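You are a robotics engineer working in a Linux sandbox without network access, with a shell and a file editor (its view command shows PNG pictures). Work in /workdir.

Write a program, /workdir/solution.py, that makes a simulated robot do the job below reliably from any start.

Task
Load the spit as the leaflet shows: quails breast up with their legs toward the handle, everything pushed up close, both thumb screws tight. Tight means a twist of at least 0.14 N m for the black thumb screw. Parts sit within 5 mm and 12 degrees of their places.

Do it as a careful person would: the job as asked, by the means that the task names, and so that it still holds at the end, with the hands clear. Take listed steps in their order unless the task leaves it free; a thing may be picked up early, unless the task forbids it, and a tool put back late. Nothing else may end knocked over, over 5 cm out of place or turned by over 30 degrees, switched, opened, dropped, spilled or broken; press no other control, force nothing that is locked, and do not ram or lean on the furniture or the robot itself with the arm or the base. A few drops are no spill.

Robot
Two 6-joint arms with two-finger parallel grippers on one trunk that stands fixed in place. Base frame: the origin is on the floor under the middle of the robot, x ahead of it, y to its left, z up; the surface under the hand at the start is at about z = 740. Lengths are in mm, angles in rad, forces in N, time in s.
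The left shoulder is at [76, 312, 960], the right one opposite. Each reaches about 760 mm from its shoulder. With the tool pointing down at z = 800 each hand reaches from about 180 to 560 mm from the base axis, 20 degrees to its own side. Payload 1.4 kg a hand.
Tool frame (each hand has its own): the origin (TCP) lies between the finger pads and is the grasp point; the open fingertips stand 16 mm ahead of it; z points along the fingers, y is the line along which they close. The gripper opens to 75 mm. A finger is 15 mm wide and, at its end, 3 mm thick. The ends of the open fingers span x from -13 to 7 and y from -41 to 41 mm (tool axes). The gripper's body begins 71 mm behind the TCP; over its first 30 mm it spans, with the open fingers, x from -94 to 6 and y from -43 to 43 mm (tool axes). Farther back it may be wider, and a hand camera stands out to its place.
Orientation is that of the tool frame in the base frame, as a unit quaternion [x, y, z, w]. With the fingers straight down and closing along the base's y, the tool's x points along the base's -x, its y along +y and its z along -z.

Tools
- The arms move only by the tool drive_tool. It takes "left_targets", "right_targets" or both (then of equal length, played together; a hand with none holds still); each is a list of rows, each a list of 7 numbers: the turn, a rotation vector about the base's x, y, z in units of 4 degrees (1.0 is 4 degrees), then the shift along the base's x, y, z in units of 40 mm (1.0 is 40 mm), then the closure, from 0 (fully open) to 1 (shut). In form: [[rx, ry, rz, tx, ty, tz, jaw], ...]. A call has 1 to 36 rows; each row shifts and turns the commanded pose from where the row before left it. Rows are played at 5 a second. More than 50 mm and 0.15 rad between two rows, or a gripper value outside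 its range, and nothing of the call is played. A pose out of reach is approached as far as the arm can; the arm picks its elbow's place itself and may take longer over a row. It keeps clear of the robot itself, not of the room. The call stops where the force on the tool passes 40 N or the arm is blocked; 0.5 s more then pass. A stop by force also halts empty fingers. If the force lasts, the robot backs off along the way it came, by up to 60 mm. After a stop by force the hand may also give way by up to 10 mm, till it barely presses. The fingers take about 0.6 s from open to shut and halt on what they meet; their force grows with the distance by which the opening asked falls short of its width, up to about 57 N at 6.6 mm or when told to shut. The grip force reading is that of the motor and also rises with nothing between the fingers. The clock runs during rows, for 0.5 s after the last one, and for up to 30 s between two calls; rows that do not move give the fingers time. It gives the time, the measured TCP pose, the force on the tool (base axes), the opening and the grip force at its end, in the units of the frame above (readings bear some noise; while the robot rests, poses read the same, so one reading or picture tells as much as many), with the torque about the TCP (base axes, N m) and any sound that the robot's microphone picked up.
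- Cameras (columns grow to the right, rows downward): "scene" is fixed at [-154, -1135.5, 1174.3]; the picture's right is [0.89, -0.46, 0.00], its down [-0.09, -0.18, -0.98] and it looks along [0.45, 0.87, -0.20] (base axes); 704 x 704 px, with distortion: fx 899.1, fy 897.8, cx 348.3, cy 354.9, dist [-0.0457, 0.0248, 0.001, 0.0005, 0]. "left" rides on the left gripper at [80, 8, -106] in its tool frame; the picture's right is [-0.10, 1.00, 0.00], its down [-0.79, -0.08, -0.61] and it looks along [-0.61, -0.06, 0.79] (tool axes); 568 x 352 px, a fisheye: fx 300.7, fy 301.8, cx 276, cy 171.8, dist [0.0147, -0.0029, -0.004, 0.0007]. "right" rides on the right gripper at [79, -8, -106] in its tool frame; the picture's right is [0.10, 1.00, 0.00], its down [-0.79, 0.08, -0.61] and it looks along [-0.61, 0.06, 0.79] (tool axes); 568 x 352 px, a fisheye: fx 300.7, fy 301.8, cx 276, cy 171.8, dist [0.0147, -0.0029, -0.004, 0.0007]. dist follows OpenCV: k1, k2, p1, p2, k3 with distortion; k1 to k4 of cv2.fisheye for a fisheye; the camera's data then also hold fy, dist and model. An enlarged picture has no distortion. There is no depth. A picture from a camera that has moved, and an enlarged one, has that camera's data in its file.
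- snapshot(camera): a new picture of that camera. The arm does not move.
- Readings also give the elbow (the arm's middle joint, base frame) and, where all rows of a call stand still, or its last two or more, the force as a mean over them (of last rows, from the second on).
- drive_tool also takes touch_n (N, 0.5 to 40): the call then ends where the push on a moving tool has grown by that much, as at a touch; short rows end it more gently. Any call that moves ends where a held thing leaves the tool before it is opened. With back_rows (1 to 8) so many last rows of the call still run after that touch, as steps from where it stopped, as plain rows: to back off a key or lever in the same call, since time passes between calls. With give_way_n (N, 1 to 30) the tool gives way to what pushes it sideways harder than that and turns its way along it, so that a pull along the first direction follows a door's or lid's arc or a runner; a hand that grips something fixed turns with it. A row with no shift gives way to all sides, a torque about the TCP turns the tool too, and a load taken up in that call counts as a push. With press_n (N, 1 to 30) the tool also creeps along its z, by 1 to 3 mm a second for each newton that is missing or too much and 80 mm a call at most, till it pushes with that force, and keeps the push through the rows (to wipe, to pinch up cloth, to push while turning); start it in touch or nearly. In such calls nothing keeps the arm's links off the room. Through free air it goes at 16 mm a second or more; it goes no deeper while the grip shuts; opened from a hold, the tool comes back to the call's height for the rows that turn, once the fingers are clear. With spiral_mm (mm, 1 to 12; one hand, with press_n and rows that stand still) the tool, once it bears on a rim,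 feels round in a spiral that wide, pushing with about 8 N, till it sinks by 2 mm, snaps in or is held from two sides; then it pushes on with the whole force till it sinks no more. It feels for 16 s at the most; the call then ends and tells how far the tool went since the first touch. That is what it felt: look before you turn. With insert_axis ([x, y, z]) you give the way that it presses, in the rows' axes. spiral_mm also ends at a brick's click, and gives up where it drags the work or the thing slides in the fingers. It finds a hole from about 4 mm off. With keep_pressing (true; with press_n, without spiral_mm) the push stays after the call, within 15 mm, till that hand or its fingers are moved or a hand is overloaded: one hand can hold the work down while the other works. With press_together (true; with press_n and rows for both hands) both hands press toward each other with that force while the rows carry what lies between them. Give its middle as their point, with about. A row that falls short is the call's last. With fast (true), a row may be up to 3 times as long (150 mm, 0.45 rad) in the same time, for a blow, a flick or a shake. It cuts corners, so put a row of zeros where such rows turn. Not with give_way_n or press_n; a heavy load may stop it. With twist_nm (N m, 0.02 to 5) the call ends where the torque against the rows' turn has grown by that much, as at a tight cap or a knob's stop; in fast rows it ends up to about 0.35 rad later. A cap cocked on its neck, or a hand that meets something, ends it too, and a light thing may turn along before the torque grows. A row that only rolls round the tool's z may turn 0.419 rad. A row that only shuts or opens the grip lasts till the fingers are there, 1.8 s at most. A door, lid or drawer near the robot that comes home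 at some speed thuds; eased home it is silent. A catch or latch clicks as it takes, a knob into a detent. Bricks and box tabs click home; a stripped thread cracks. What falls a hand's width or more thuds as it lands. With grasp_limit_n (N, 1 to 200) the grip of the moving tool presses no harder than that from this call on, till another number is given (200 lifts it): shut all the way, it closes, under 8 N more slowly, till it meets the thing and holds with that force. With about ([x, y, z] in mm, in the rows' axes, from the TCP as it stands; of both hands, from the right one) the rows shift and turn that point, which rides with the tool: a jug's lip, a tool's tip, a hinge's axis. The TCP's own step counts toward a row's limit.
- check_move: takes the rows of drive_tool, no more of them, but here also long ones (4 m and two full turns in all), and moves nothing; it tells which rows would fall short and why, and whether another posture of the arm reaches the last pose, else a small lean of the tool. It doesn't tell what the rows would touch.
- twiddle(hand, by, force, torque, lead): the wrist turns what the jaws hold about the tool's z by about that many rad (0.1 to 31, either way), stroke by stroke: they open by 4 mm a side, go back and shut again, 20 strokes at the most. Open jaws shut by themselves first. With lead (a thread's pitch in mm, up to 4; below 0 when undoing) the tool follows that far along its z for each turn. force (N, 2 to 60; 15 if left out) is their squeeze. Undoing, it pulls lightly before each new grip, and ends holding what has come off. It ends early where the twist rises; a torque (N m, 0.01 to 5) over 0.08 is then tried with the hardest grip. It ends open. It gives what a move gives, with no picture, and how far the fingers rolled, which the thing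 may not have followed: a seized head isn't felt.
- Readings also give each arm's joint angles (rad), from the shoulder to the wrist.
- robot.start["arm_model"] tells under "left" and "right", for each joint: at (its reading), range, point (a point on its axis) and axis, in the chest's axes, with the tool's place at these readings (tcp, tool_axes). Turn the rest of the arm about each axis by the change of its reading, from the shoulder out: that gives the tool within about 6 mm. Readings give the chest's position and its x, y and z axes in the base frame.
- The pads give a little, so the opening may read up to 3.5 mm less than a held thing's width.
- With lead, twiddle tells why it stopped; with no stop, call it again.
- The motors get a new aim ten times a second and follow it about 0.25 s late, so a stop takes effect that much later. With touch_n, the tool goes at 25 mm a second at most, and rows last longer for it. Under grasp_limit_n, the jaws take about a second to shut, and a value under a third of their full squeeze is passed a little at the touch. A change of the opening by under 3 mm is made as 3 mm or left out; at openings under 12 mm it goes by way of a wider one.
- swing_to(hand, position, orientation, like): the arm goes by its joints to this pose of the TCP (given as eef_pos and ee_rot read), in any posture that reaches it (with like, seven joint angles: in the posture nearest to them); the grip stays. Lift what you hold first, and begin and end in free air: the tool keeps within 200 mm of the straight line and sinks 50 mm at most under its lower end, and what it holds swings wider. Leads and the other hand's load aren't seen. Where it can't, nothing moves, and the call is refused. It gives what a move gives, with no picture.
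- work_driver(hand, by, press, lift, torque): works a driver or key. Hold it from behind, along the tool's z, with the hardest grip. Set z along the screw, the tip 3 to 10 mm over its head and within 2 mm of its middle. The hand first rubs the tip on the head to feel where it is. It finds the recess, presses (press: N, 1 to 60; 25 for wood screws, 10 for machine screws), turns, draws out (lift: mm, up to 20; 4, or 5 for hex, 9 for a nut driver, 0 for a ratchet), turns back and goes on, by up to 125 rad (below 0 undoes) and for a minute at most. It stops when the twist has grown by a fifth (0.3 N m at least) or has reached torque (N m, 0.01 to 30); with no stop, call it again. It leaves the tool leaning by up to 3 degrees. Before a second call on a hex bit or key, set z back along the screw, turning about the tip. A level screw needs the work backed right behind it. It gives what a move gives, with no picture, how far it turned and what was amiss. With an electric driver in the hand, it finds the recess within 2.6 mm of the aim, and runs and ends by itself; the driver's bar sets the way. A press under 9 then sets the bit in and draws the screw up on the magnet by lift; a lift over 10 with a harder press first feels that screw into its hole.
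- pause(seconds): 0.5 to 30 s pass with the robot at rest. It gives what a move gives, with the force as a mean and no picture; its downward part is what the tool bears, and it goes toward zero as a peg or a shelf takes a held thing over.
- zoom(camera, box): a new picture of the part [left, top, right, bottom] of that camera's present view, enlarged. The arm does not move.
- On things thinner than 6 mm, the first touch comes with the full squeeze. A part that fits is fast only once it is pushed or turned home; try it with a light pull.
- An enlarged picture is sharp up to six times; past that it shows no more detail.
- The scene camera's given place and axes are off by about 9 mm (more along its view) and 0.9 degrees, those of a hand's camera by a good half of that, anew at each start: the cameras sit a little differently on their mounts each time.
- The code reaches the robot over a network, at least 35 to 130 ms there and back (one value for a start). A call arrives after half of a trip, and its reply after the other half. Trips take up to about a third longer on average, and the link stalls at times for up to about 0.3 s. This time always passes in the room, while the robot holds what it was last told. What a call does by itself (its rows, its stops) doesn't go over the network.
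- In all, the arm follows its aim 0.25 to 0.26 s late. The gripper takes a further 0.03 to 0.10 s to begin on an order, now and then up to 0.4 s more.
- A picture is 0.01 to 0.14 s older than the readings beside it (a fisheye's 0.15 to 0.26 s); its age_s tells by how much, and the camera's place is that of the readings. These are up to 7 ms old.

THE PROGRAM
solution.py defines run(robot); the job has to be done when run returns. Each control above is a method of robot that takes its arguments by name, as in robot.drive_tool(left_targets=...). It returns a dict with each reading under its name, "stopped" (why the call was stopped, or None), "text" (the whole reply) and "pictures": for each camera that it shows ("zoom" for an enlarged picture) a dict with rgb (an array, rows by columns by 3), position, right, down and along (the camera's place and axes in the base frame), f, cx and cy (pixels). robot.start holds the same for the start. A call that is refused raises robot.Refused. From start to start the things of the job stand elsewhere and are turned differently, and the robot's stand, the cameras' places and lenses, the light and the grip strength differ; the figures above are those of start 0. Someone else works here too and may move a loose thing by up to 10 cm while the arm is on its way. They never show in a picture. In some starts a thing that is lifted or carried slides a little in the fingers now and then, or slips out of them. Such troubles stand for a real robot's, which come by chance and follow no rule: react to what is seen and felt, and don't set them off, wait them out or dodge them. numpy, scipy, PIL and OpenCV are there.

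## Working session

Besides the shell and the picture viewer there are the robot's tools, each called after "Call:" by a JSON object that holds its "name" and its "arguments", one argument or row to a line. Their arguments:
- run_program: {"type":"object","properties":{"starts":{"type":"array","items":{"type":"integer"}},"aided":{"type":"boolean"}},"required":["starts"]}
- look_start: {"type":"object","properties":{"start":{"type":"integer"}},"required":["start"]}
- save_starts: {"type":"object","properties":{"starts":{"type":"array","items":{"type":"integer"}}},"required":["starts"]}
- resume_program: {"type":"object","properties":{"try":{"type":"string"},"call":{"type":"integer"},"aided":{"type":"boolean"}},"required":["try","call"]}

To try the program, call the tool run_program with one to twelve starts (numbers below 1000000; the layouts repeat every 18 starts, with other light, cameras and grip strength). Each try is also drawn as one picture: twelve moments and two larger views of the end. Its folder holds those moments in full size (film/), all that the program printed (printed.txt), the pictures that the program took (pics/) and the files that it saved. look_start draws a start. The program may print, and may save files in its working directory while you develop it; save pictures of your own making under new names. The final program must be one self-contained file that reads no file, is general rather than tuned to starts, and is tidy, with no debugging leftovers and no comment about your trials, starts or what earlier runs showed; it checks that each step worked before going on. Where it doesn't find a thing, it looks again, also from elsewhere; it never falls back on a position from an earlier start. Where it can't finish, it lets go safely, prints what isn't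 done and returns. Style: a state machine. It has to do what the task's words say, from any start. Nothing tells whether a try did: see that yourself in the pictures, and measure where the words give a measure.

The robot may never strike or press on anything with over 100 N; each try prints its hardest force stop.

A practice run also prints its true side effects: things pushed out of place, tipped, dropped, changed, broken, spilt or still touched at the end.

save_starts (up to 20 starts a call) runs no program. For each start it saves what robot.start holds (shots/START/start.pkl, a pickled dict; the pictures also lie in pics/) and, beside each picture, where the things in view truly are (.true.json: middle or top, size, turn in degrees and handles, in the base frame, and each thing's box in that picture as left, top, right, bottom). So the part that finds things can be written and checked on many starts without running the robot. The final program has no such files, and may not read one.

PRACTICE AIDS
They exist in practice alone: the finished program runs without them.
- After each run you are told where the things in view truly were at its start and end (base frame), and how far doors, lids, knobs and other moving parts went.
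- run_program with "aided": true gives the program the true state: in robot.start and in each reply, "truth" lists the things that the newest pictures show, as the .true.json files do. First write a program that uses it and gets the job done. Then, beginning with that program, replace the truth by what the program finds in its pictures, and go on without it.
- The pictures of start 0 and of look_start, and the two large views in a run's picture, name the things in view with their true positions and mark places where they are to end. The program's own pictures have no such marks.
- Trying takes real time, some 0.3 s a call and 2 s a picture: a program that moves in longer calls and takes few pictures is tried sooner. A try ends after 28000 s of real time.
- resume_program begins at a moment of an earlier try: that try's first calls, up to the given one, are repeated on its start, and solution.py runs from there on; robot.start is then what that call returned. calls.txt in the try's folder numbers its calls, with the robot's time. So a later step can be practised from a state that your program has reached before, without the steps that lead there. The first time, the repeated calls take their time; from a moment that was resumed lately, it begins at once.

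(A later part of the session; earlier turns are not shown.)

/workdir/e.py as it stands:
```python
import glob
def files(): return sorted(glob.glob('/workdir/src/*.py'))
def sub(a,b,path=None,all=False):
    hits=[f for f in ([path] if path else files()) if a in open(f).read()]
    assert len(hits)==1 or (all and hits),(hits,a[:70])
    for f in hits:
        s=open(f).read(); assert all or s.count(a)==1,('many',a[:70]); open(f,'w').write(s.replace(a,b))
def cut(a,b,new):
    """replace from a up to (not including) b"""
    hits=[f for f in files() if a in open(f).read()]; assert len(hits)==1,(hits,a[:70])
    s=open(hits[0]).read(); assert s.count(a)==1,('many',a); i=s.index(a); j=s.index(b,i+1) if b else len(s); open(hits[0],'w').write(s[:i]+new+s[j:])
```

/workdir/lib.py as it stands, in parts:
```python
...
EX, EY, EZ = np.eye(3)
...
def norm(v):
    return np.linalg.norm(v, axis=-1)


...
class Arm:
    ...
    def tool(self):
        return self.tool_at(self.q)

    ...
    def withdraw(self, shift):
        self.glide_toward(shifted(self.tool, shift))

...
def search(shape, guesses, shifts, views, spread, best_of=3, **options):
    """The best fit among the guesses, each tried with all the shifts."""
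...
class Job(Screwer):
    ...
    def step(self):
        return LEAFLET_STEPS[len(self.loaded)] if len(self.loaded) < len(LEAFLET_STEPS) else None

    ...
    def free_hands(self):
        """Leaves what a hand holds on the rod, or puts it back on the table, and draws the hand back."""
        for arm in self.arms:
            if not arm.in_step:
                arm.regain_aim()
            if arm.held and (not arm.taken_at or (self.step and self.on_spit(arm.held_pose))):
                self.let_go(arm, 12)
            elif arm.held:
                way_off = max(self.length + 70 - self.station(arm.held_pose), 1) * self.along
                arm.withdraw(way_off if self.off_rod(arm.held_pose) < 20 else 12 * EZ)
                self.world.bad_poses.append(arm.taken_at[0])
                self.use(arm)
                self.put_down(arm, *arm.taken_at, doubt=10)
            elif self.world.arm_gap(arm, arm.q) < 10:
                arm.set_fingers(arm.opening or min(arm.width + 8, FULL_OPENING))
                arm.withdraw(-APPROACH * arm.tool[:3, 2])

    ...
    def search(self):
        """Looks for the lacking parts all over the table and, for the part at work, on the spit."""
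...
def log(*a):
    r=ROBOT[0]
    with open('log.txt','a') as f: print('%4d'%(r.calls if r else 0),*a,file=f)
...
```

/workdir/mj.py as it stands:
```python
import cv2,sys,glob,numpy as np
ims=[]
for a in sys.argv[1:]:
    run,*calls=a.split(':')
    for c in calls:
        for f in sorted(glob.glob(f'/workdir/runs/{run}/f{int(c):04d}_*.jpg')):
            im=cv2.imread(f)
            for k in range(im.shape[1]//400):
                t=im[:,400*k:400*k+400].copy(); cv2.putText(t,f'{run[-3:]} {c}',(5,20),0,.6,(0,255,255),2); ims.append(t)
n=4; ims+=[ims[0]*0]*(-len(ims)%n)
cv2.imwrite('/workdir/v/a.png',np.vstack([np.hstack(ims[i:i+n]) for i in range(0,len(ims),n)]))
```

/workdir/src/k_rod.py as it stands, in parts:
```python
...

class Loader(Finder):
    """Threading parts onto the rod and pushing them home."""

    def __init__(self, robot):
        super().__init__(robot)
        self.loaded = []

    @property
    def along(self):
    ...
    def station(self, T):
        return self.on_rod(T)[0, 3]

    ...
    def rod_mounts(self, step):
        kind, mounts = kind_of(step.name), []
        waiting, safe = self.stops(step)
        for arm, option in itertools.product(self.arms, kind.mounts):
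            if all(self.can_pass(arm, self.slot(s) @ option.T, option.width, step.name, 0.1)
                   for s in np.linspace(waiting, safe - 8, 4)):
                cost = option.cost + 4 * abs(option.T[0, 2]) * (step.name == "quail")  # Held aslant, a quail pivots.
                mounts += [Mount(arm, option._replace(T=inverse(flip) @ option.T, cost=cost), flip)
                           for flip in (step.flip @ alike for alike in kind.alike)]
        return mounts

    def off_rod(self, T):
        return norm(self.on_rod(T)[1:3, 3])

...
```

View /workdir/v/a.png

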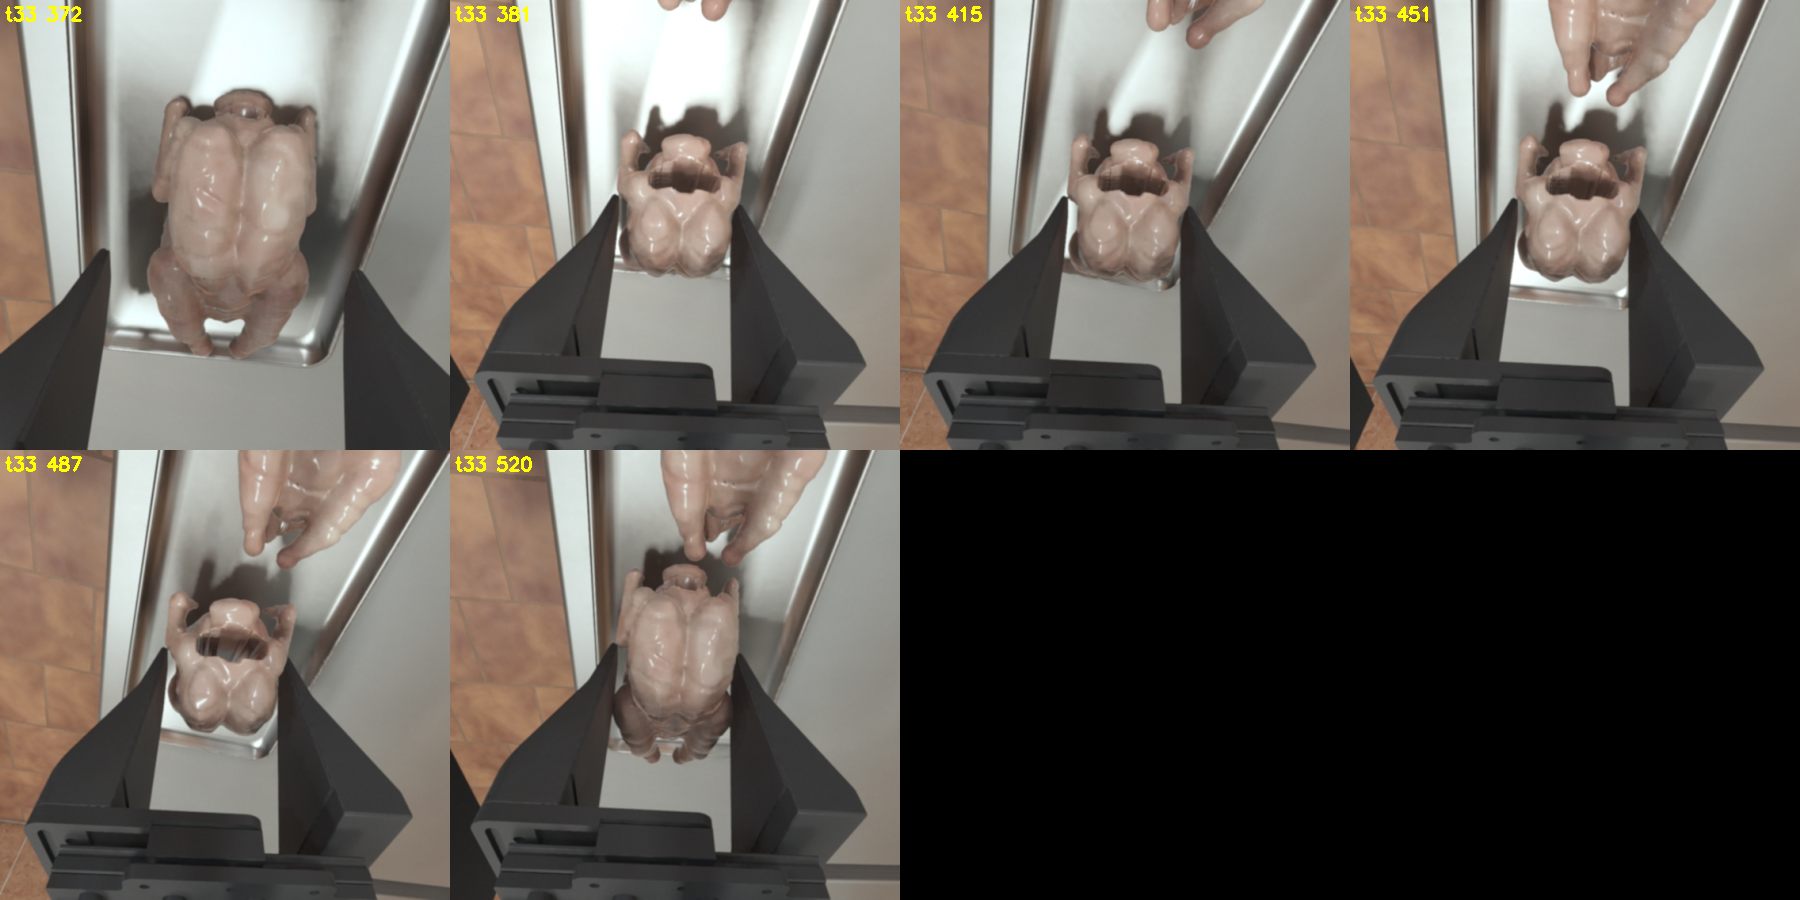

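```bash
cd /workdir && cat > t67.py <<'E'
import glob,re,collections
rows=[]
for f in sorted(glob.glob('runs/0[45]*/log.txt')):
    if int(f[5:8])<45: continue
    L=[l for l in open(f) if 'CHECK' not in l]
    for i,l in enumerate(L):
        if ' took ' in l and 'quail' in l and i+1<len(L) and 'check_hold quail' in L[i+1] and 'TRUE' in L[i+1]:
            t=int(L[i+1].split(' t')[-1]); nxt=[x for x in L[i+2:i+8] if 'check_hold quail' in x and 'TRUE' in x]
            t2=int(nxt[-1].split(' t')[-1]) if nxt else -1
            w=l.split(); g=' '.join(w[5:])
            rows.append((g,f[5:16],float(w[4]),t,t2,re.search(r'd\[(.*?)\]',L[i+1]).group(1)))
by=collections.defaultdict(list)
for r in rows: by[r[0]].append(r)
for g,rs in by.items():
    print(g,len(rs)); print('   ',' '.join('%d/%d'%(r[3],r[4]) for r in rs))
    for r in rs:
        if max(r[3:5])>7: print('      ',r[1:])
E
python t67.py; sed -n 134,150p src/d_shapes.py
```

```text
[-4.0 0.0 7.0] x[-57.3 0.0 0.0] z[0.0 0.0 -57.3] 67
    1/1 1/0 0/1 0/1 1/1 1/2 0/2 0/1 0/2 1/2 0/1 0/2 0/2 1/2 0/2 0/2 1/1 1/-1 1/3 1/9 1/1 1/1 0/1 1/1 1/2 1/2 1/1 0/1 0/2 1/1 1/2 1/2 0/2 0/9 0/3 1/5 0/1 1/2 1/-1 1/1 0/2 1/9 1/2 1/2 1/2 0/14 1/1 1/-1 1/6 0/2 1/2 0/2 1/2 1/5 35/35 33/33 37/37 44/44 0/2 1/1 1/2 1/2 1/1 1/1 1/2 1/2 1/2
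       ('048_start10', 54.2, 1, 9, '2.4 1.2 -1.0')
       ('049_start3/', 54.1, 0, 9, '3.8 0.9 -4.1')
       ('050_start28', 53.9, 1, 9, '2.5 -0.6 -2.9')
       ('050_start45', 54.3, 0, 14, '3.4 -0.1 -4.3')
       ('054_start33', 53.6, 35, 35, '-3.4 4.0 0.7')
       ('054_start33', 54.2, 33, 33, '-0.5 2.4 -4.9')
       ('054_start33', 53.5, 37, 37, '-5.6 1.6 -6.4')
       ('054_start33', 53.5, 44, 44, '-7.1 3.0 -6.0')
[3.1 -2.2 5.9] x[-54.7 12.7 -11.2] z[16.9 41.1 -36.1] 1
    2/2
[-2.3 -0.5 6.4] x[47.3 6.4 -31.7] z[-32.4 9.4 -46.3] 1
    1/3
[-4.0 -1.0 6.8] x[-57.3 0.0 0.0] z[0.0 19.6 -53.8] 6
    6/6 4/4 0/1 6/6 4/4 0/0
[-4.0 -0.6 6.9] x[-57.3 0.0 0.0] z[0.0 11.4 -56.2] 34
    1/2 0/2 2/2 1/0 1/1 0/1 0/1 1/2 9/-1 0/3 1/3 1/3 1/2 0/1 1/2 1/3 2/2 1/1 0/1 1/2 1/0 1/1 2/2 1/2 0/-1 1/1 1/1 1/2 1/2 2/2 2/2 2/2 1/0 1/2
       ('048_start14', 54.8, 9, -1, '-3.0 4.6 -1.3')
[4.9 -2.2 5.9] x[54.7 12.7 -11.2] z[-16.9 41.1 -36.1] 1
    4/6
[4.9 -1.5 6.4] x[-54.7 -8.9 14.4] z[-16.9 28.6 -46.7] 1
    0/0
[4.0 -1.9 6.3] x[57.3 0.0 0.0] z[0.0 36.9 -43.8] 1
    1/8
       ('045_start17', 56.6, 1, 8, '1.3 0.2 -0.3')
[-3.1 0.0 6.9] x[-54.7 0.0 16.9] z[-16.9 0.0 -54.7] 2
    29/29 20/20
       ('046_start0/', 54.3, 29, 29, '-1.4 2.8 0.2')
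       ('046_start7/', 54.7, 20, 20, '1.9 0.5 -1.6')
[-4.0 -3.7 13.2] x[57.3 0.0 0.0] z[0.0 23.4 -52.3] 29
    1/1 0/1 1/1 1/1 1/2 1/1 1/2 1/2 0/1 1/2 1/2 1/2 1/2 1/1 1/3 1/0 1/1 1/1 0/1 1/2 0/1 0/2 0/1 0/1 1/1 0/1 1/1 1/0 1/1
[-4.0 -0.6 6.9] x[57.3 0.0 0.0] z[0.0 11.4 -56.2] 23
    1/0 1/1 0/1 1/0 1/0 1/1 1/1 1/2 1/0 1/0 1/1 1/1 1/1 1/2 1/1 0/2 1/1 0/2 1/2 0/1 1/1 0/1 0/1
[-2.3 0.0 6.5] x[47.3 0.0 -32.4] z[-32.4 0.0 -47.3] 1
    4/2
[-4.0 0.0 7.0] x[57.3 0.0 0.0] z[0.0 0.0 -57.3] 7
    1/19 1/1 0/3 1/1 0/1 0/1 1/1
       ('048_start1/', 54.0, 1, 19, '-4.3 3.5 0.3')
[-1.3 -3.5 12.9] x[-54.7 -6.9 15.5] z[-16.9 22.3 -50.0] 9
    1/3 1/3 2/1 1/2 1/3 1/2 2/1 1/2 1/2
[-4.0 -3.7 13.2] x[-57.3 0.0 0.0] z[0.0 23.4 -52.3] 5
    4/3 1/2 1/2 1/2 2/1
QUAIL = Fleshy([lathe([(-47, 19), (-35, 27), (22, 27), (47, 13)], 10) + 5.5 * EZ], [
    [(-35.6, 14.5, 4.4, 7.2), (-23, 7.6, 0.8, 17.4), (0.1, 4.5, -2, 15.8), (27, 1.1, -6.8, 12.2)],           # flank
    [(-36, 9.9, 18.5, 9.2), (-24.4, 7.5, 19.9, 12.3), (-16.1, 8.7, 20.1, 11), (-8.6, 9.5, 19.3, 9.6)],       # breast
    [(-33.1, 11.6, 12.4, 9.1), (-14, 10.1, 11, 11.1)],                                                       # side
    [(10, 2.9, 12, 10.9), (20.2, 2.7, 10, 7.7)],                                                             # belly
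    [(5.9, 15.6, 15.1, 11.7), (16.9, 16.1, 14.3, 8.5), (26.9, 13.3, 16, 7.1), (38.8, 9.2, 11.6, 4.1),
     (43.3, 7.5, 9.8, 4.4)],                                                                                 # leg
    [(5.8, 11.4, -7.4, 14.2), (16.2, 10.3, -4.2, 14.3)],                                                     # thigh
    [(26.9, 10.5, 0.6, 5.6), (37.5, 6.6, 2.6, 4.6)],                                                         # hip
    [(-21.9, 23.5, -3.4, 3.2), (-13.6, 24.9, -5.3, 3.9), (-25.1, 24.2, -9.7, 2.7), (-39.6, 21.7, -15.4, 3)],  # wing
    [(-33.3, 11.5, -5.7, 5.1), (-38.8, 7.1, -5.8, 2.7)],                                                     # shoulder
    [(-42.9, 5.4, -11.5, 3.8), (-42.9, 0.9, -12.9, 4.5)],                                                    # neck
    [(30.1, 0, -7.7, 9), (40.3, 0, -10.1, 4.5)]])                                                            # tail

# Furniture. The stand's origin is the middle of its collar's face; x runs along the rod.
ROD_HEIGHT, ROD_LENGTH, POINT_LENGTH = 80.0, 448.0, 15.0
STAND = Shape([block((-89, -49.5, -ROD_HEIGHT), (0, 49.5, -70)), block((-73.5, -20.5, -70), (-14, 20.5, 21.5)),
```

```bash
cd /workdir && cat > ed25.py <<'E'
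from e import *
sub('''                way_off = max(self.length + 70 - self.station(arm.held_pose), 1) * self.along
                arm.withdraw(way_off if self.off_rod(arm.held_pose) < 20 else 12 * EZ)
                self.world.bad_poses.append(arm.taken_at[0])
''','''                self.world.bad_poses.append(arm.taken_at[0])
                way_off = max(self.length + 70 - self.station(arm.held_pose), 1) * self.along
                arm.withdraw(way_off if self.off_rod(arm.held_pose) < 20 else 12 * EZ)
''')
sub('''                cost = option.cost + 4 * abs(option.T[0, 2]) * (step.name == "quail")  # Held aslant, a quail pivots.
''','''                cost = option.cost + unsteady(option.T) * (step.name == "quail")
''')
sub('''class Loader(Finder):''','''def unsteady(tool):
    """How readily a quail pivots in a hand at a pose in its frame: least if the hand leans only to the side."""
    return 4 * abs(tool[0, 2]) + 0.3 * (abs(tool[1, 2]) < 0.1)


class Loader(Finder):''')
E
python ed25.py; cat src/j_scan.py; ./S 054 49 90 840 150 | grep -v "0\.[0-3][0-9] " | head -60
```

```text
# ---------------------------------------------------------------------------
# Finding things: a map of the table made from many wide views
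# ---------------------------------------------------------------------------
class Map:
    """The table from above. tint: brightness, red against green and green against blue, all against the table's."""
    STEP, CORNER, SIZE = 2.0, np.array([180.0, -720.0]), (350, 720)

    def __init__(self, views, border=None):
        self.views = views
        self.places = self.CORNER + self.STEP * np.stack(np.indices(self.SIZE), -1)
        points = np.dstack([self.places, np.full(self.SIZE, TABLE + 8)])
        layers = np.full((*self.SIZE, 4, len(views)), 255, np.uint8)
        for k, view in enumerate(views):
            near = norm(points - view.eye) < 600
            pixels = np.full((*self.SIZE, 2), -1.0)
            pixels[near] = view.project(points[near])
            edges = norm(view.slopes(1.0))
            edges = cv2.GaussianBlur(np.clip(edges - 2.5 * np.median(edges), 0, 0.08), (0, 0), 2.5)
            shown = view.shows(pixels)
            layers[shown, :, k] = sample(np.dstack([view.rgb, 2500 * edges]), pixels)[shown].round()
        layers.sort(kind="stable")
        count = (layers[..., 3:, :] < 255).sum(-1, keepdims=True)
        known = count[..., 0, 0] >= 2
        middle = np.take_along_axis(layers, np.maximum(count - 1, 0) // 2, -1)[..., 0].astype(np.float32)
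        tint, central = tint_of(middle[..., :3]), known & (np.abs(self.places - (480, 0)) < (120, 500)).all(-1)
        self.tint = (tint - np.median(tint[central if border is None else known], axis=0)) * known[..., None]
        self.edges = np.minimum(middle[..., 3] / 100, 1) * known
        self.border = self.table_border(known) if border is None else border
        self.open = self.footprint([self.border[:, 0]], 12)
        self.edges *= cv2.erode(self.open, np.ones((25, 25), np.uint8), borderValue=0)

    def table_border(self, known):
        plain = known & (self.edges < 0.2) & (self.tint[..., 1:].sum(-1) < 0.27) & (self.tint[..., 0] > -0.55)
        labels = cv2.connectedComponents(cv2.erode(plain.astype(np.uint8), np.ones((7, 7), np.uint8)))[1]
        return cv2.convexHull(self.places[labels == np.bincount(labels[labels > 0]).argmax()].astype(np.float32))

    def footprint(self, outlines, grow=0.0, corner=CORNER, size=SIZE, filled=True):
        mask = np.zeros(size, np.uint8)
        for outline in outlines:
            hull = cv2.convexHull(np.rint((outline[:, 1::-1] - corner[::-1]) / self.STEP).astype(np.int32))
            cv2.fillConvexPoly(mask, hull, int(filled))
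            cv2.polylines(mask, [hull], True, 1, 1 + int(2 * grow / self.STEP))
        return mask.astype(np.float32)

    def likeness(self, tint, spread):
        """Where the map has about a tint, near edges."""
        return np.exp(-0.5 * norm((self.tint - tint) / spread) ** 2) * np.minimum(8 * cv2.blur(self.edges, (21, 21)), 1)

    def strike_out(self, thing):
        """Takes a thing out of the search; of one that parts may lie on, only its edge."""
        if thing.name == "leaflet":
            self.open *= 1 - self.footprint([apply(thing.T, [(-210, 0, 0), (210, 0, 0), (290, 400, 0), (-290, 400, 0)])], 10)
        elif thing.name in ("stand", "holder", "tray"):
            self.edges *= 1 - self.footprint([apply(thing.T, thing.shape.pieces[0])], 9, filled=False)
        elif thing.low[2] < TABLE + 25:
            self.open *= 1 - self.footprint([apply(thing.T, piece) for piece in thing.shape.pieces], 8)

    def spots(self, score, pieces, yaws, contrast=1.0, least=0.1, apart=30):
        """Yields level poses at which the pieces cover much of a score and their surroundings little, best first."""
        half = int((max(norm(piece[:, :2]).max() for piece in pieces) + 14) / self.STEP)
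        window = np.full(2, -half * self.STEP), (2 * half + 1,) * 2
        best, which = np.zeros(self.SIZE, np.float32), np.zeros(self.SIZE)
        for yaw in yaws:
            inner, outer = (self.footprint([piece @ turn(yaw * EZ).T for piece in pieces], grow, *window) for grow in (0, 12))
            kernel = inner / inner.sum() - contrast * (outer - inner) / (outer - inner).sum()
            response = cv2.filter2D(score.astype(np.float32), -1, kernel, borderType=cv2.BORDER_CONSTANT)
            best, which = np.maximum(best, response), np.where(response > best, yaw, which)
        while (best * self.open).max() > least:
            peak = np.unravel_index((best * self.open).argmax(), self.SIZE)
            best[norm(self.places - self.places[peak]) < apart] = 0
            yield pose(turn(which[peak] * EZ), np.r_[self.places[peak], TABLE])

    def spots_of(self, name):
        """Yields the likely places of a part that has a colour of its own; without a name, of anything with edges."""
        if name in ("quail", "handle"):
            return self.spots(self.likeness(*TINTS[name]), kind_of(name).shape.pieces, HALF_CIRCLE[::5], 0.7, 0.12, 40)
        score, contrast = (self.likeness(*TINTS[name]), 0.7) if name else (self.edges * self.open, 0.4)
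        return self.spots(score, upright(lathe([(0, 12)])), [0.0], contrast, 0.12, 22)

    def views_at(self, point, count):
        """The nearest views that show a point."""
        return sorted((view for view in self.views if view.shows(view.project(point[None]), 12)[0]),
                      key=lambda view: norm(view.eye - point))[:count]


TINTS = {"stand": ((-0.69, -0.21, 0.02), (0.25, 0.08, 0.08)), "holder": ((0, -0.43, -0.25), (0.3, 0.15, 0.12)),
         "bearing": ((-0.3, 0.16, 0.56), (0.35, 0.12, 0.2)), "handle": ((-0.34, 0.26, 0.21), (0.25, 0.09, 0.09)),
         "quail": ((0.1, 0.1, 0.035), (0.2, 0.035, 0.04)), "screw": ((-0.9, 0, 0), (0.35, 0.09, 0.09))}
HALF_CIRCLE = np.arange(60) * np.pi / 60
TO_THE_RIGHT = np.arange(-12, 13) * 0.04 - np.pi / 2


def find_stand(chart):
    for spot in chart.spots(chart.likeness(*TINTS["stand"]), STAND.pieces[:1], TO_THE_RIGHT[9:16]):
        T, found = search(STAND, swung(shifted(spot, ROD_HEIGHT * EZ), EZ, np.arange(-3, 4) * 0.04), grid([30, 14, 16]),
                          chart.views_at(spot[:3, 3], 10), (0.02, 0.02, 0.05, 8, 8, 8), spans=(5, 4, 3, 2))
        if found > 0.35:
            return T
    raise Missing("the stand is not seen")


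def find_furniture(chart, rod):
    """The leaflet, the holder and the tray, as far as they are in view."""
    brightness = cv2.blur(chart.tint[..., 0], (5, 15))
    brightening = np.clip((np.roll(brightness, -11, 0) - np.roll(brightness, 11, 0)) / 0.25, 0, 1) * chart.edges
    things = []
    for name, shape, height, score, pieces, yaws in (
            ("leaflet", LEAFLET, 0, brightening * (chart.places[..., 0] > rod.place[0] - 40),
             [block((-210, -1, 0), (210, 1, 0)).reshape(-1, 3)], TO_THE_RIGHT),
            ("holder", HOLDER, 9, chart.likeness(*TINTS["holder"]), HOLDER.pieces, HALF_CIRCLE),
            ("tray", TRAY, 7, chart.edges, TRAY.pieces[1:], HALF_CIRCLE)):
        for spot in itertools.islice(chart.spots(score * chart.open, pieces, yaws, 0.2, 0.5), 1):
            T, _ = search(shape, swung(shifted(spot, height * EZ), EZ, (0, -0.025, 0.025)), grid([12, 12, 0]),
                          chart.views_at(spot[:3, 3], 14), (0.005, 0.005, 0.04, 8, 8, 1.5), 1, spans=(5, 4, 3, 2))
            things.append(Thing(name, shape, T))
            chart.strike_out(things[-1])
    return things


def levelling(points):
    """The move of the frame that brings points, which lie on the table, to the table's height."""
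    middle = np.mean(points, 0)
    rows, heights = np.c_[np.ones(len(points)), (points - middle)[:, :2]], points[:, 2] - TABLE
    plane = np.array([np.median(heights), 0, 0])
    for scale in (6, 3, 2, 2):
        weighted = rows.T / (1 + ((heights - rows @ plane) / scale) ** 2) ** 2
        plane = np.linalg.solve(weighted @ rows + np.diag([0, 1, 1]) / 0.012 ** 2, weighted @ heights)
    return shifted(turned(np.eye(4), np.array([-plane[2], plane[1], 0]), middle), -plane[0] * EZ)


FORKS = ["end fork", "double fork"]
PARTS = collections.Counter({"quail": 3, "handle": 1, "bearing": 1, "screw": 2, "end fork": 2, "double fork": 2})


class Finder(Hands):
    """Finding the spit and its parts."""

    def __init__(self, robot):
        super().__init__(robot)
        self.rod = self.length = None

    def move_frame(self, move, views=()):
        for view in views:
            view.T = move @ view.T
        for thing in self.world.things[1:]:
            thing.put(move @ thing.T)
        for arm in self.arms:
            arm.base = move @ arm.base

    def look_round(self):
        """Calibrates the arms and finds the stand; returns the views."""
        self.world, self.rod = World(), None
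        for arm in self.arms:
            arm.regain_aim()
        shots = survey(self.arms)
        calibrate(self.arms, shots)
        views = [shot[3] for shot in shots]
        T = find_stand(Map(views))
        self.rod = Thing("rod", ROD, T)
        self.world.things += [Thing("stand", STAND, T), self.rod]
        self.move_frame(levelling(apply(T, [-ROD_HEIGHT * EZ])), views)
        return views

    def level(self):
        """Sets the frame level with the table that the parts lie on."""
        feet = [thing.place - (kind_of(thing.name).rests[0][2, 3] + 4 * (thing.name == "quail")) * EZ
                for thing in self.world.named(*PARTS)]
        self.move_frame(levelling(np.array(feet + [self.rod.place - ROD_HEIGHT * EZ])))

    def look_again(self):
        """Looks over the whole table for the parts that are not where they were thought to be."""
        for arm in self.arms:
            self.use(arm, FULL_OPENING)
        for arm in self.arms:
            self.world.travel(arm, SURVEY_JOINTS[0])
        self.take_stock(self.chart_table([shot[3] for shot in survey(self.arms)]))

    def look_near(self, place):
        """Looks round a place for the parts that are not where they were thought to be."""
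        arm, point, views = self.nearest_arm(place), np.r_[place[:2], TABLE + 15], []
        self.use(arm, FULL_OPENING)
        for _ in range(5):
            self.world.travel(arm, self.world.viewpoint(arm, point, (), [unit(point - view.eye) for view in views], 240))
            views.append(arm.snapshot())
        chart = self.chart(views, self.world.border)
        chart.open *= norm(chart.places - place[:2]) < 170
        self.take_stock(chart, trusting=True)

    def chart(self, views, border=None):
        tall = [thing for thing in self.world.things[1:] if thing.high[2] > TABLE + 75 and thing.name != "leaflet"]
        for view in views:
            view.cover(tall, TABLE + 25)
        return Map(views, border)

    def chart_table(self, views):
        """Maps the whole table and places the furniture on it."""
        chart, world = self.chart(views), self.world
        world.border = chart.border
        world.things = [thing for thing in world.things if thing.name not in ("leaflet", "holder", "tray")]
        world.things += find_furniture(chart, self.rod)
        return chart

    def take_stock(self, chart, trusting=False):
        """Forgets the parts that have gone from their places, and finds those that are lacking.

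        If trusting, a clear fit to the map's views will do for a part with a colour of its own.
        Any other find is checked from close by."""
        world, doubtful = self.world, []
        for thing in self.on_table():
            near = world.screen(chart.views_at(thing.place, 7), thing.place, 50, [thing])
            if len(near) > 3 and locate_lying(thing.name, [thing.T], grid([4, 4, 0]), near, False)[1] < 0.28:
                world.things.remove(thing)
        for thing in world.things[1:]:
            chart.strike_out(thing)
        holes = [holder.T @ pose(None, x * EX) for holder in world.named("holder") for x in (-28, 28)]
        for name in ("quail", "handle", "bearing", "screw", None):
            spots = itertools.islice(chart.spots_of(name), PARTS[name] + 2 if name else 12)
            for spot in itertools.chain(holes * (name == "screw"), spots):
                names = [lacking for lacking in self.lacking() if name in (lacking, None)]
                near = chart.views_at(spot[:3, 3], 7)
                if names and len(near) > 2:
                    found, thing = self.identify(spot[:3, 3], names, near)
                    if found > 0.45:
                        chart.strike_out(thing)
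                    if trusting and name and found > 0.48 + 0.06 * (name == "screw"):
                        world.things.append(thing)
                    else:
                        doubtful.append((found + 0.1 * bool(name), thing.place if found > 0.4 else spot[:3, 3]))
        tried = []
        for _, place in sorted(doubtful, key=lambda entry: -entry[0]):
            place, names = np.r_[place[:2], TABLE], self.lacking()
            known = tried + [thing.place for thing in self.on_table()]
            if names and len(tried) < 3 + 2 * len(names) + len(known) * trusting and \
                    all(norm((place - other)[:2]) > 24 for other in known):
                tried.append(place)
                names = sorted(set(names + FORKS * any(name in FORKS for name in names)))
                with contextlib.suppress(Trouble):
                    found, thing = self.identify(place, names, self.close_views(place + 16 * EZ, 150, 3))
                    if found > kind_of(thing.name).sure + 0.06 * (thing.name in FORKS):
                        world.things.append(thing)

    def on_table(self):
        return [thing for thing in self.world.named(*PARTS) if thing.low[2] < TABLE + 25]

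    def lacking(self):
        return list(PARTS - collections.Counter(thing.name for thing in self.world.things))

    def identify(self, spot, names, views):
        """The named part that fits best near a spot and is not known yet, after the share of its edges found."""
        fits = []
        for name in names:
            found, T = fit_at_spot(name, spot, self.world.screen(views, spot, 70), name in self.upset)
            thing = Thing(name, kind_of(name).shape, T)
            new = all(norm(thing.place - other.place) > 15 for other in self.on_table())
            free = thing.low[2] > TABLE - 11 and self.world.gap([thing], self.world.named("holder"), 1.0) > -8
            fits.append((found * (new and free), thing))
        return max(fits, key=lambda entry: entry[0])

    def measure_rod(self):
        stand, = self.world.named("stand")
        ends = []
        for arm, shape, s, size, reach in ((self.arms[0], COLLAR, 0, 110, [8, 8, 6]),
                                           (self.arms[1], ROD_END, ROD_LENGTH, 130, [26, 14, 8])):
            guess = self.rod.T @ pose(None, s * EX)
            for sure in (0.35, 0.32, 0.28):
                views = self.close_views(apply(guess, (-15 if s else 10, 0, 0)), size, 3, [self.rod], arm)
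                T, found = search(shape, [guess], grid(reach), views, (0.02, 0.01, 0.03, 8, 8, 8))
                if found > sure:
                    break
            else:
                raise Trouble("the rod is not seen clearly")
            ends.append(T[:3, 3])
        along = unit(ends[1] - ends[0])
        self.length = norm(ends[1] - ends[0])
        self.rod.put(pose(axes_from(np.cross(EZ, along), np.cross(along, np.cross(EZ, along))), ends[0]))
        stand.put(self.rod.T)
  91 STATE find_parts bearing
  91   identify 7 [454.0 -226.0] 1 0.75 quail [449.4 -238.0 766.9] x[3.0 -57.2 0.1] z[-0.0 0.1 57.3] TRUE [452, -234, 771] y-86 t0
  91   identify 7 [458.0 12.0] 1 0.65 quail [446.6 13.8 767.3] x[3.9 -57.2 -0.3] z[-0.2 -0.3 57.3] TRUE [449, 18, 771] y-85 t0
  91   identify 7 [456.0 -98.0] 1 0.74 quail [447.3 -111.7 766.9] x[-4.3 -57.1 -0.2] z[0.7 -0.3 57.3] TRUE [450, -108, 771] y-94 t0
  91   identify 7 [434.0 -386.0] 1 0.81 handle [426.2 -379.6 755.6] x[53.7 -19.9 -1.1] z[1.0 -0.5 57.3] TRUE [428, -375, 753] y-20 t0
  91   identify 7 [420.0 320.0] 1 0.60 bearing [418.3 319.7 758.2] x[-24.0 -52.0 -0.6] z[0.0 -0.7 57.3] TRUE [421, 322, 755] y66 t0
  91   identify 7 [382.0 196.0] 1 0.57 screw [381.3 195.9 755.6] x[-0.3 57.2 -2.5] z[0.0 2.5 57.2] TRUE [384, 213, 753] y180 t90
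  91   identify 6 [332.0 510.0] 1 0.51 screw [331.2 508.8 754.3] x[-48.7 -30.2 1.6] z[1.4 0.8 57.3] TRUE [322, 503, 753] y-58 t90
  91   identify 7 [436.0 518.0] 3 0.55 end fork [431.7 509.3 753.3] x[-57.0 -6.0 -0.9] z[-0.9 -0.5 57.3] TRUE [417, 509, 756] y-174 t0
  91   identify 7 [466.0 244.0] 3 0.56 double fork [469.6 240.2 752.3] x[-0.6 -57.3 -0.9] z[0.1 -1.0 57.3] TRUE [471, 243, 751] y-90 t0
  91   identify 7 [546.0 458.0] 3 0.52 end fork [549.7 462.8 751.8] x[57.1 4.9 -0.4] z[0.4 -0.4 57.3] TRUE [570, 466, 756] y5 t0
  91   identify 7 [638.0 166.0] 3 0.60 double fork [623.4 141.6 750.7] x[28.2 49.9 -0.7] z[0.8 0.4 57.3] TRUE [625, 145, 751] y59 t0
  91   identify 7 [764.0 390.0] 3 0.49 double fork [766.7 361.8 742.6] x[-0.0 57.3 -1.7] z[3.1 1.7 57.2] TRUE [625, 145, 751] y59 t0
  91   identify 7 [484.0 70.0] 3 0.50 double fork [483.5 37.1 752.2] x[-0.4 57.3 -0.4] z[0.1 0.4 57.3] TRUE [625, 145, 751] y59 t0
  91   identify 7 [490.0 -186.0] 3 0.41 double fork [487.2 -182.5 749.2] x[-1.6 57.3 -0.1] z[-0.4 0.1 57.3] TRUE [625, 145, 751] y59 t0
  91   identify 7 [492.0 -120.0] 3 0.52 double fork [486.2 -106.7 749.5] x[0.0 57.3 -0.2] z[0.2 0.2 57.3] TRUE [625, 145, 751] y59 t0
  91   identify 7 [486.0 -52.0] 3 0.53 double fork [486.5 -66.1 748.2] x[0.8 -57.3 -0.5] z[0.3 -0.5 57.3] TRUE [625, 145, 751] y59 t0
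  91   identify 7 [764.0 312.0] 3 0.40 double fork [765.5 317.5 744.5] x[-1.0 57.3 0.1] z[1.8 -0.1 57.3] TRUE [625, 145, 751] y59 t0
  91   identify 7 [486.0 -22.0] 3 0.50 double fork [483.9 -24.9 753.0] x[0.7 -57.3 0.0] z[-0.1 0.0 57.3] TRUE [625, 145, 751] y59 t0
 101   identify 3 [331.2 508.8] 3 0.52 screw [331.3 509.1 756.7] x[-48.6 -30.3 1.1] z[1.0 0.6 57.3] TRUE [322, 503, 753] y-58 t90
 110   identify 3 [623.4 141.6] 2 0.50 double fork [624.5 142.0 747.4] x[29.0 49.4 -0.4] z[0.5 0.2 57.3] TRUE [625, 145, 751] y59 t0
 119   identify 3 [469.6 240.2] 2 0.53 double fork [467.8 239.8 753.2] x[-0.6 57.3 0.2] z[0.7 -0.2 57.3] TRUE [471, 243, 751] y-90 t0
 128   identify 3 [431.7 509.3] 2 0.56 end fork [433.1 510.0 753.5] x[-57.1 -5.1 0.4] z[0.4 -0.3 57.3] TRUE [417, 509, 756] y-174 t0
 157   identify 3 [549.7 462.8] 2 0.65 end fork [554.1 463.7 751.5] x[57.2 3.5 -0.6] z[0.6 0.1 57.3] TRUE [570, 466, 756] y5 t0
 228   identify 3 [387.5 385.0] 2 0.44 double fork [402.5 402.5 757.4] x[0.3 -57.3 -0.7] z[1.0 -0.7 57.3] TRUE [471, 243, 751] y-90 t0
 238 STATE gauge bearing
 247   gauge fit 0.43
 257   gauge fit 0.82
 257   rod [590.2 336.6 814.3] x[-0.4 -57.3 0.8] z[0.0 0.8 57.3] 446.96064349453087
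 258 STATE search bearing
 350   identify 7 [610.0 132.0] 1 0.54 double fork [624.5 141.6 750.7] x[-28.2 -49.9 -0.1] z[0.1 -0.2 57.3] TRUE [625, 145, 751] y59 t0
 350   identify 7 [484.0 -50.0] 1 0.47 double fork [484.9 -52.3 748.9] x[-0.4 57.3 -0.3] z[-0.1 0.3 57.3] TRUE [625, 145, 751] y59 t0
 350   identify 7 [490.0 -122.0] 1 0.51 double fork [486.7 -121.1 748.7] x[0.6 -57.3 -0.5] z[-0.3 -0.5 57.3] TRUE [625, 145, 751] y59 t0
 350   identify 7 [488.0 -186.0] 1 0.43 double fork [486.9 -186.9 745.9] x[0.1 -57.3 -1.4] z[-0.2 -1.4 57.3] TRUE [625, 145, 751] y59 t0
 350   identify 7 [484.0 68.0] 1 0.48 double fork [482.9 39.2 751.1] x[0.1 57.3 -0.9] z[-0.2 0.9 57.3] TRUE [625, 145, 751] y59 t0
 350   identify 3 [626.0 440.0] 1 0.43 double fork [598.9 450.2 741.5] x[-57.3 0.5 0.3] z[0.3 -0.0 57.3] TRUE [471, 243, 751] y-90 t0
 350   identify 7 [492.0 -208.0] 1 0.48 double fork [488.4 -206.4 742.0] x[0.2 -57.3 0.3] z[0.3 0.3 57.3] TRUE [625, 145, 751] y59 t0
 350   identify 7 [646.0 128.0] 1 0.57 double fork [621.8 141.8 751.8] x[-30.4 -48.6 0.4] z[0.7 0.1 57.3] TRUE [625, 145, 751] y59 t0
 361   identify 3 [621.8 141.8] 2 0.50 double fork [624.6 141.7 748.2] x[29.3 49.3 0.1] z[-0.1 0.0 57.3] TRUE [625, 145, 751] y59 t0
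 400 TROUBLE Missing not found: double fork 'search']
 401 STATE recover bearing
 401 STATE search bearing
 493   identify 7 [610.0 124.0] 1 0.56 double fork [622.2 141.1 751.0] x[-28.8 -49.5 0.1] z[-0.4 0.4 57.3] TRUE [625, 145, 751] y59 t0
 493   identify 7 [484.0 -50.0] 1 0.55 double fork [494.2 -58.2 757.9] x[0.3 57.3 -1.7] z[56.6 -0.0 8.9] TRUE [625, 145, 751] y59 t0
 493   identify 7 [490.0 -122.0] 1 0.53 double fork [499.0 -127.8 748.4] x[0.8 -57.3 -0.6] z[-57.3 -0.8 -0.1] TRUE [625, 145, 751] y59 t0
 493   identify 7 [486.0 -182.0] 1 0.54 double fork [497.5 -169.9 748.5] x[-0.5 57.3 -1.2] z[56.9 0.4 -6.4] TRUE [625, 145, 751] y59 t0
 493   identify 7 [642.0 126.0] 1 0.60 double fork [622.1 141.2 750.6] x[29.2 49.3 -1.2] z[0.4 1.2 57.3] TRUE [625, 145, 751] y59 t0
 493   identify 3 [622.0 438.0] 1 0.41 double fork [614.8 420.3 757.2] x[-55.2 -15.5 0.2] z[-15.5 55.2 0.8] TRUE [471, 243, 751] y-90 t0
 493   identify 7 [492.0 -222.0] 1 0.54 double fork [497.9 -211.2 752.6] x[-0.5 57.3 -0.8] z[57.2 0.6 3.1] TRUE [625, 145, 751] y59 t0
 504   identify 3 [622.1 141.2] 2 0.47 double fork [624.3 141.6 747.9] x[30.3 48.6 -0.1] z[-1.2 0.8 57.3] TRUE [625, 145, 751] y59 t0
 523   identify 3 [497.5 -169.9] 2 0.41 double fork [502.2 -191.2 747.5] x[-0.5 57.3 -0.0] z[57.3 0.5 -0.1] TRUE [625, 145, 751] y59 t0
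 532   identify 3 [497.9 -211.2] 2 0.45 double fork [503.5 -218.6 747.7] x[-0.2 -57.2 2.9] z[-57.3 0.2 -0.2] TRUE [625, 145, 751] y59 t0
 541   identify 3 [499.0 -127.8] 2 0.44 double fork [499.9 -129.1 750.1] x[-0.5 57.3 -0.2] z[57.2 0.5 -2.9] TRUE [625, 145, 751] y59 t0
 541 TROUBLE Missing not found: double fork 'search']
 542 STATE recover bearing
 542 STATE search bearing
 634   identify 7 [634.0 162.0] 1 0.57 double fork [623.2 141.5 750.2] x[29.1 49.4 -1.1] z[1.7 0.3 57.3] TRUE [625, 145, 751] y59 t0
 634   identify 7 [484.0 -50.0] 1 0.51 double fork [494.3 -40.0 751.4] x[-0.5 57.3 -0.7] z[57.1 0.4 -4.2] TRUE [625, 145, 751] y59 t0
 634   identify 7 [644.0 126.0] 1 0.58 double fork [622.2 141.3 751.5] x[-27.9 -50.1 0.6] z[0.9 0.2 57.3] TRUE [625, 145, 751] y59 t0
 634   identify 7 [490.0 -286.0] 1 0.50 double fork [497.9 -254.8 753.6] x[0.4 -57.3 0.5] z[-57.3 -0.4 -0.3] TRUE [625, 145, 751] y59 t0
```

```bash
cd /workdir && sed -n 151,170p src/d_shapes.py; sed -n 125,130p src/d_shapes.py; ls runs/054_start49/f0110* runs/054_start49/f0504* runs/054_start49/f0532*; python mj.py 054_start49:110:504:532:228; grep -h "identify 3" runs/04[6-9]_*/log.txt runs/05*/log.txt | grep fork | python3 -c "
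import sys,re,numpy as np
T=[];F=[]
for l in sys.stdin:
    m=re.search(r'\] (\d) (0\.\d\d) (\w+) fork \[(.*?)\].*TRUE \[(.*?)\]',l)
    if not m or m.group(1)=='1': continue
    p=np.array(m.group(4).split(),float); t=np.array(m.group(5).split(','),float)
    (T if np.linalg.norm((p-t)[:2])<(28 if m.group(3)=='end' else 12) else F).append(m.group(2)[2:]+m.group(3)[0])
print('true',*sorted(T)[:40]); print('false',*sorted(F)[-40:]); print(len(T),len(F))"
```

```text
               lathe([(-14, 13), (0, 13)]), upright(lathe([(37, 18), (49, 18)], 9)) - [44, 0, 0],
               block((-125, -4, -4), (-73.5, 4, 4))], spacing=5)
COLLAR = Shape([block((-40, -20.5, -60), (-14, 20.5, 21.5)), lathe([(-14, 13), (0, 13)]), block((0, -4, -4), (50, 4, 4))])
ROD = Shape([[square(0, 4, 4), square(ROD_LENGTH - POINT_LENGTH, 4, 4), square(ROD_LENGTH, 1, 1)]], spacing=4)
ROD_END = Shape([[square(-60, 4, 4), square(-POINT_LENGTH, 4, 4), square(0, 1, 1)]], spacing=2)
HOLDER = Shape([block((-55, -25, -9), (55, 25, 9))], spacing=6)
TRAY = Shape([block((-200, -57.5, -7), (200, 57.5, -3))] +
             [block((-200, y - 2, -3), (200, y + 2, 7)) for y in (-55.5, 55.5)] +
             [block((x - 2, -57.5, -3), (x + 2, 57.5, 7)) for x in (-198, 198)], spacing=10)
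LEAFLET = Shape([[np.array([(x, 0, 0), (x, 192, 0), (x, 192, 264), (x, 136, 264)], float) for x in (-210, 210)]],
                spacing=15)

# The robot: its base in the base frame, its hand in the tool frame.
ROBOT_BASE = Shape([block((-200, -465, 600), (160, 465, 862)), block((-200, -70, 862), (60, 70, 1400))] +
                   [block((-10, y - 65, 862), (125, y + 65, 1000)) for y in (-300, 300)], spacing=25)
FINGERS = {1: finger(1), -1: finger(-1)}
PALM = Shape([block((-94, -43, -101), (7, 43, -71)), upright(lathe([(-200, 32), (-101, 32)], 8)) - [44, 0, 0],
              block((-20, -12, -122), (75, 12, -108)), block((66, -24, -130), (102, 24, -94))], spacing=10)
WRIST = Shape([block((-105, -58, -250), (20, 58, -65))], spacing=25)
END_FORK = Shape([block((-11, -14, -11), (11, 14, 11)), upright(lathe([(11, 7), (21, 7)])),
                  tine(11, 46, 10.5), tine(11, 46, -10.5)],
                 hole_rims(11, 7) + [(upright(lathe([(21, 3.25)], 10))[0], EZ)])
DOUBLE_FORK = Shape([block((-7, -14, -11), (7, 14, 11))] +
                    [tine(7 * way, 42 * way, y) for way in (1, -1) for y in (10.5, -10.5)], hole_rims(7, 7))
SCREW = Shape([lathe([(-7, 12.3), (7, 12.3)], 24), lathe([(7, 5.5), (25, 5.5)], 16), lathe([(25, 2.5), (34, 2.5)], 10)])
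runs/054_start49/f0110_fit_at_spot.jpg
runs/054_start49/f0110_fit_at_spot_do.pkl
runs/054_start49/f0110_fit_at_spot_en.pkl
runs/054_start49/f0504_fit_at_spot.jpg
runs/054_start49/f0504_fit_at_spot_do.pkl
runs/054_start49/f0504_fit_at_spot_en.pkl
runs/054_start49/f0532_fit_at_spot.jpg
runs/054_start49/f0532_fit_at_spot_do.pkl
runs/054_start49/f0532_fit_at_spot_en.pkl
true 44d 47d 47d 47e 49d 49d 50d 50d 50d 51e 51e 52d 52d 52e 53d 53d 53d 54d 54d 54e 54e 55d 55d 55d 55e 55e 55e 56d 56d 56e 56e 56e 56e 57d 57d 57e 57e 57e 57e 58d
false 33d 33d 33e 34d 34d 34d 34d 35d 35d 35d 36d 36d 36d 37d 37d 37d 37d 37d 38d 38d 39d 40d 41d 41d 43d 44d 44d 44d 44d 45d 45d 45d 46d 46d 48d 48d 50d 50d 51d 54d
236 159
```

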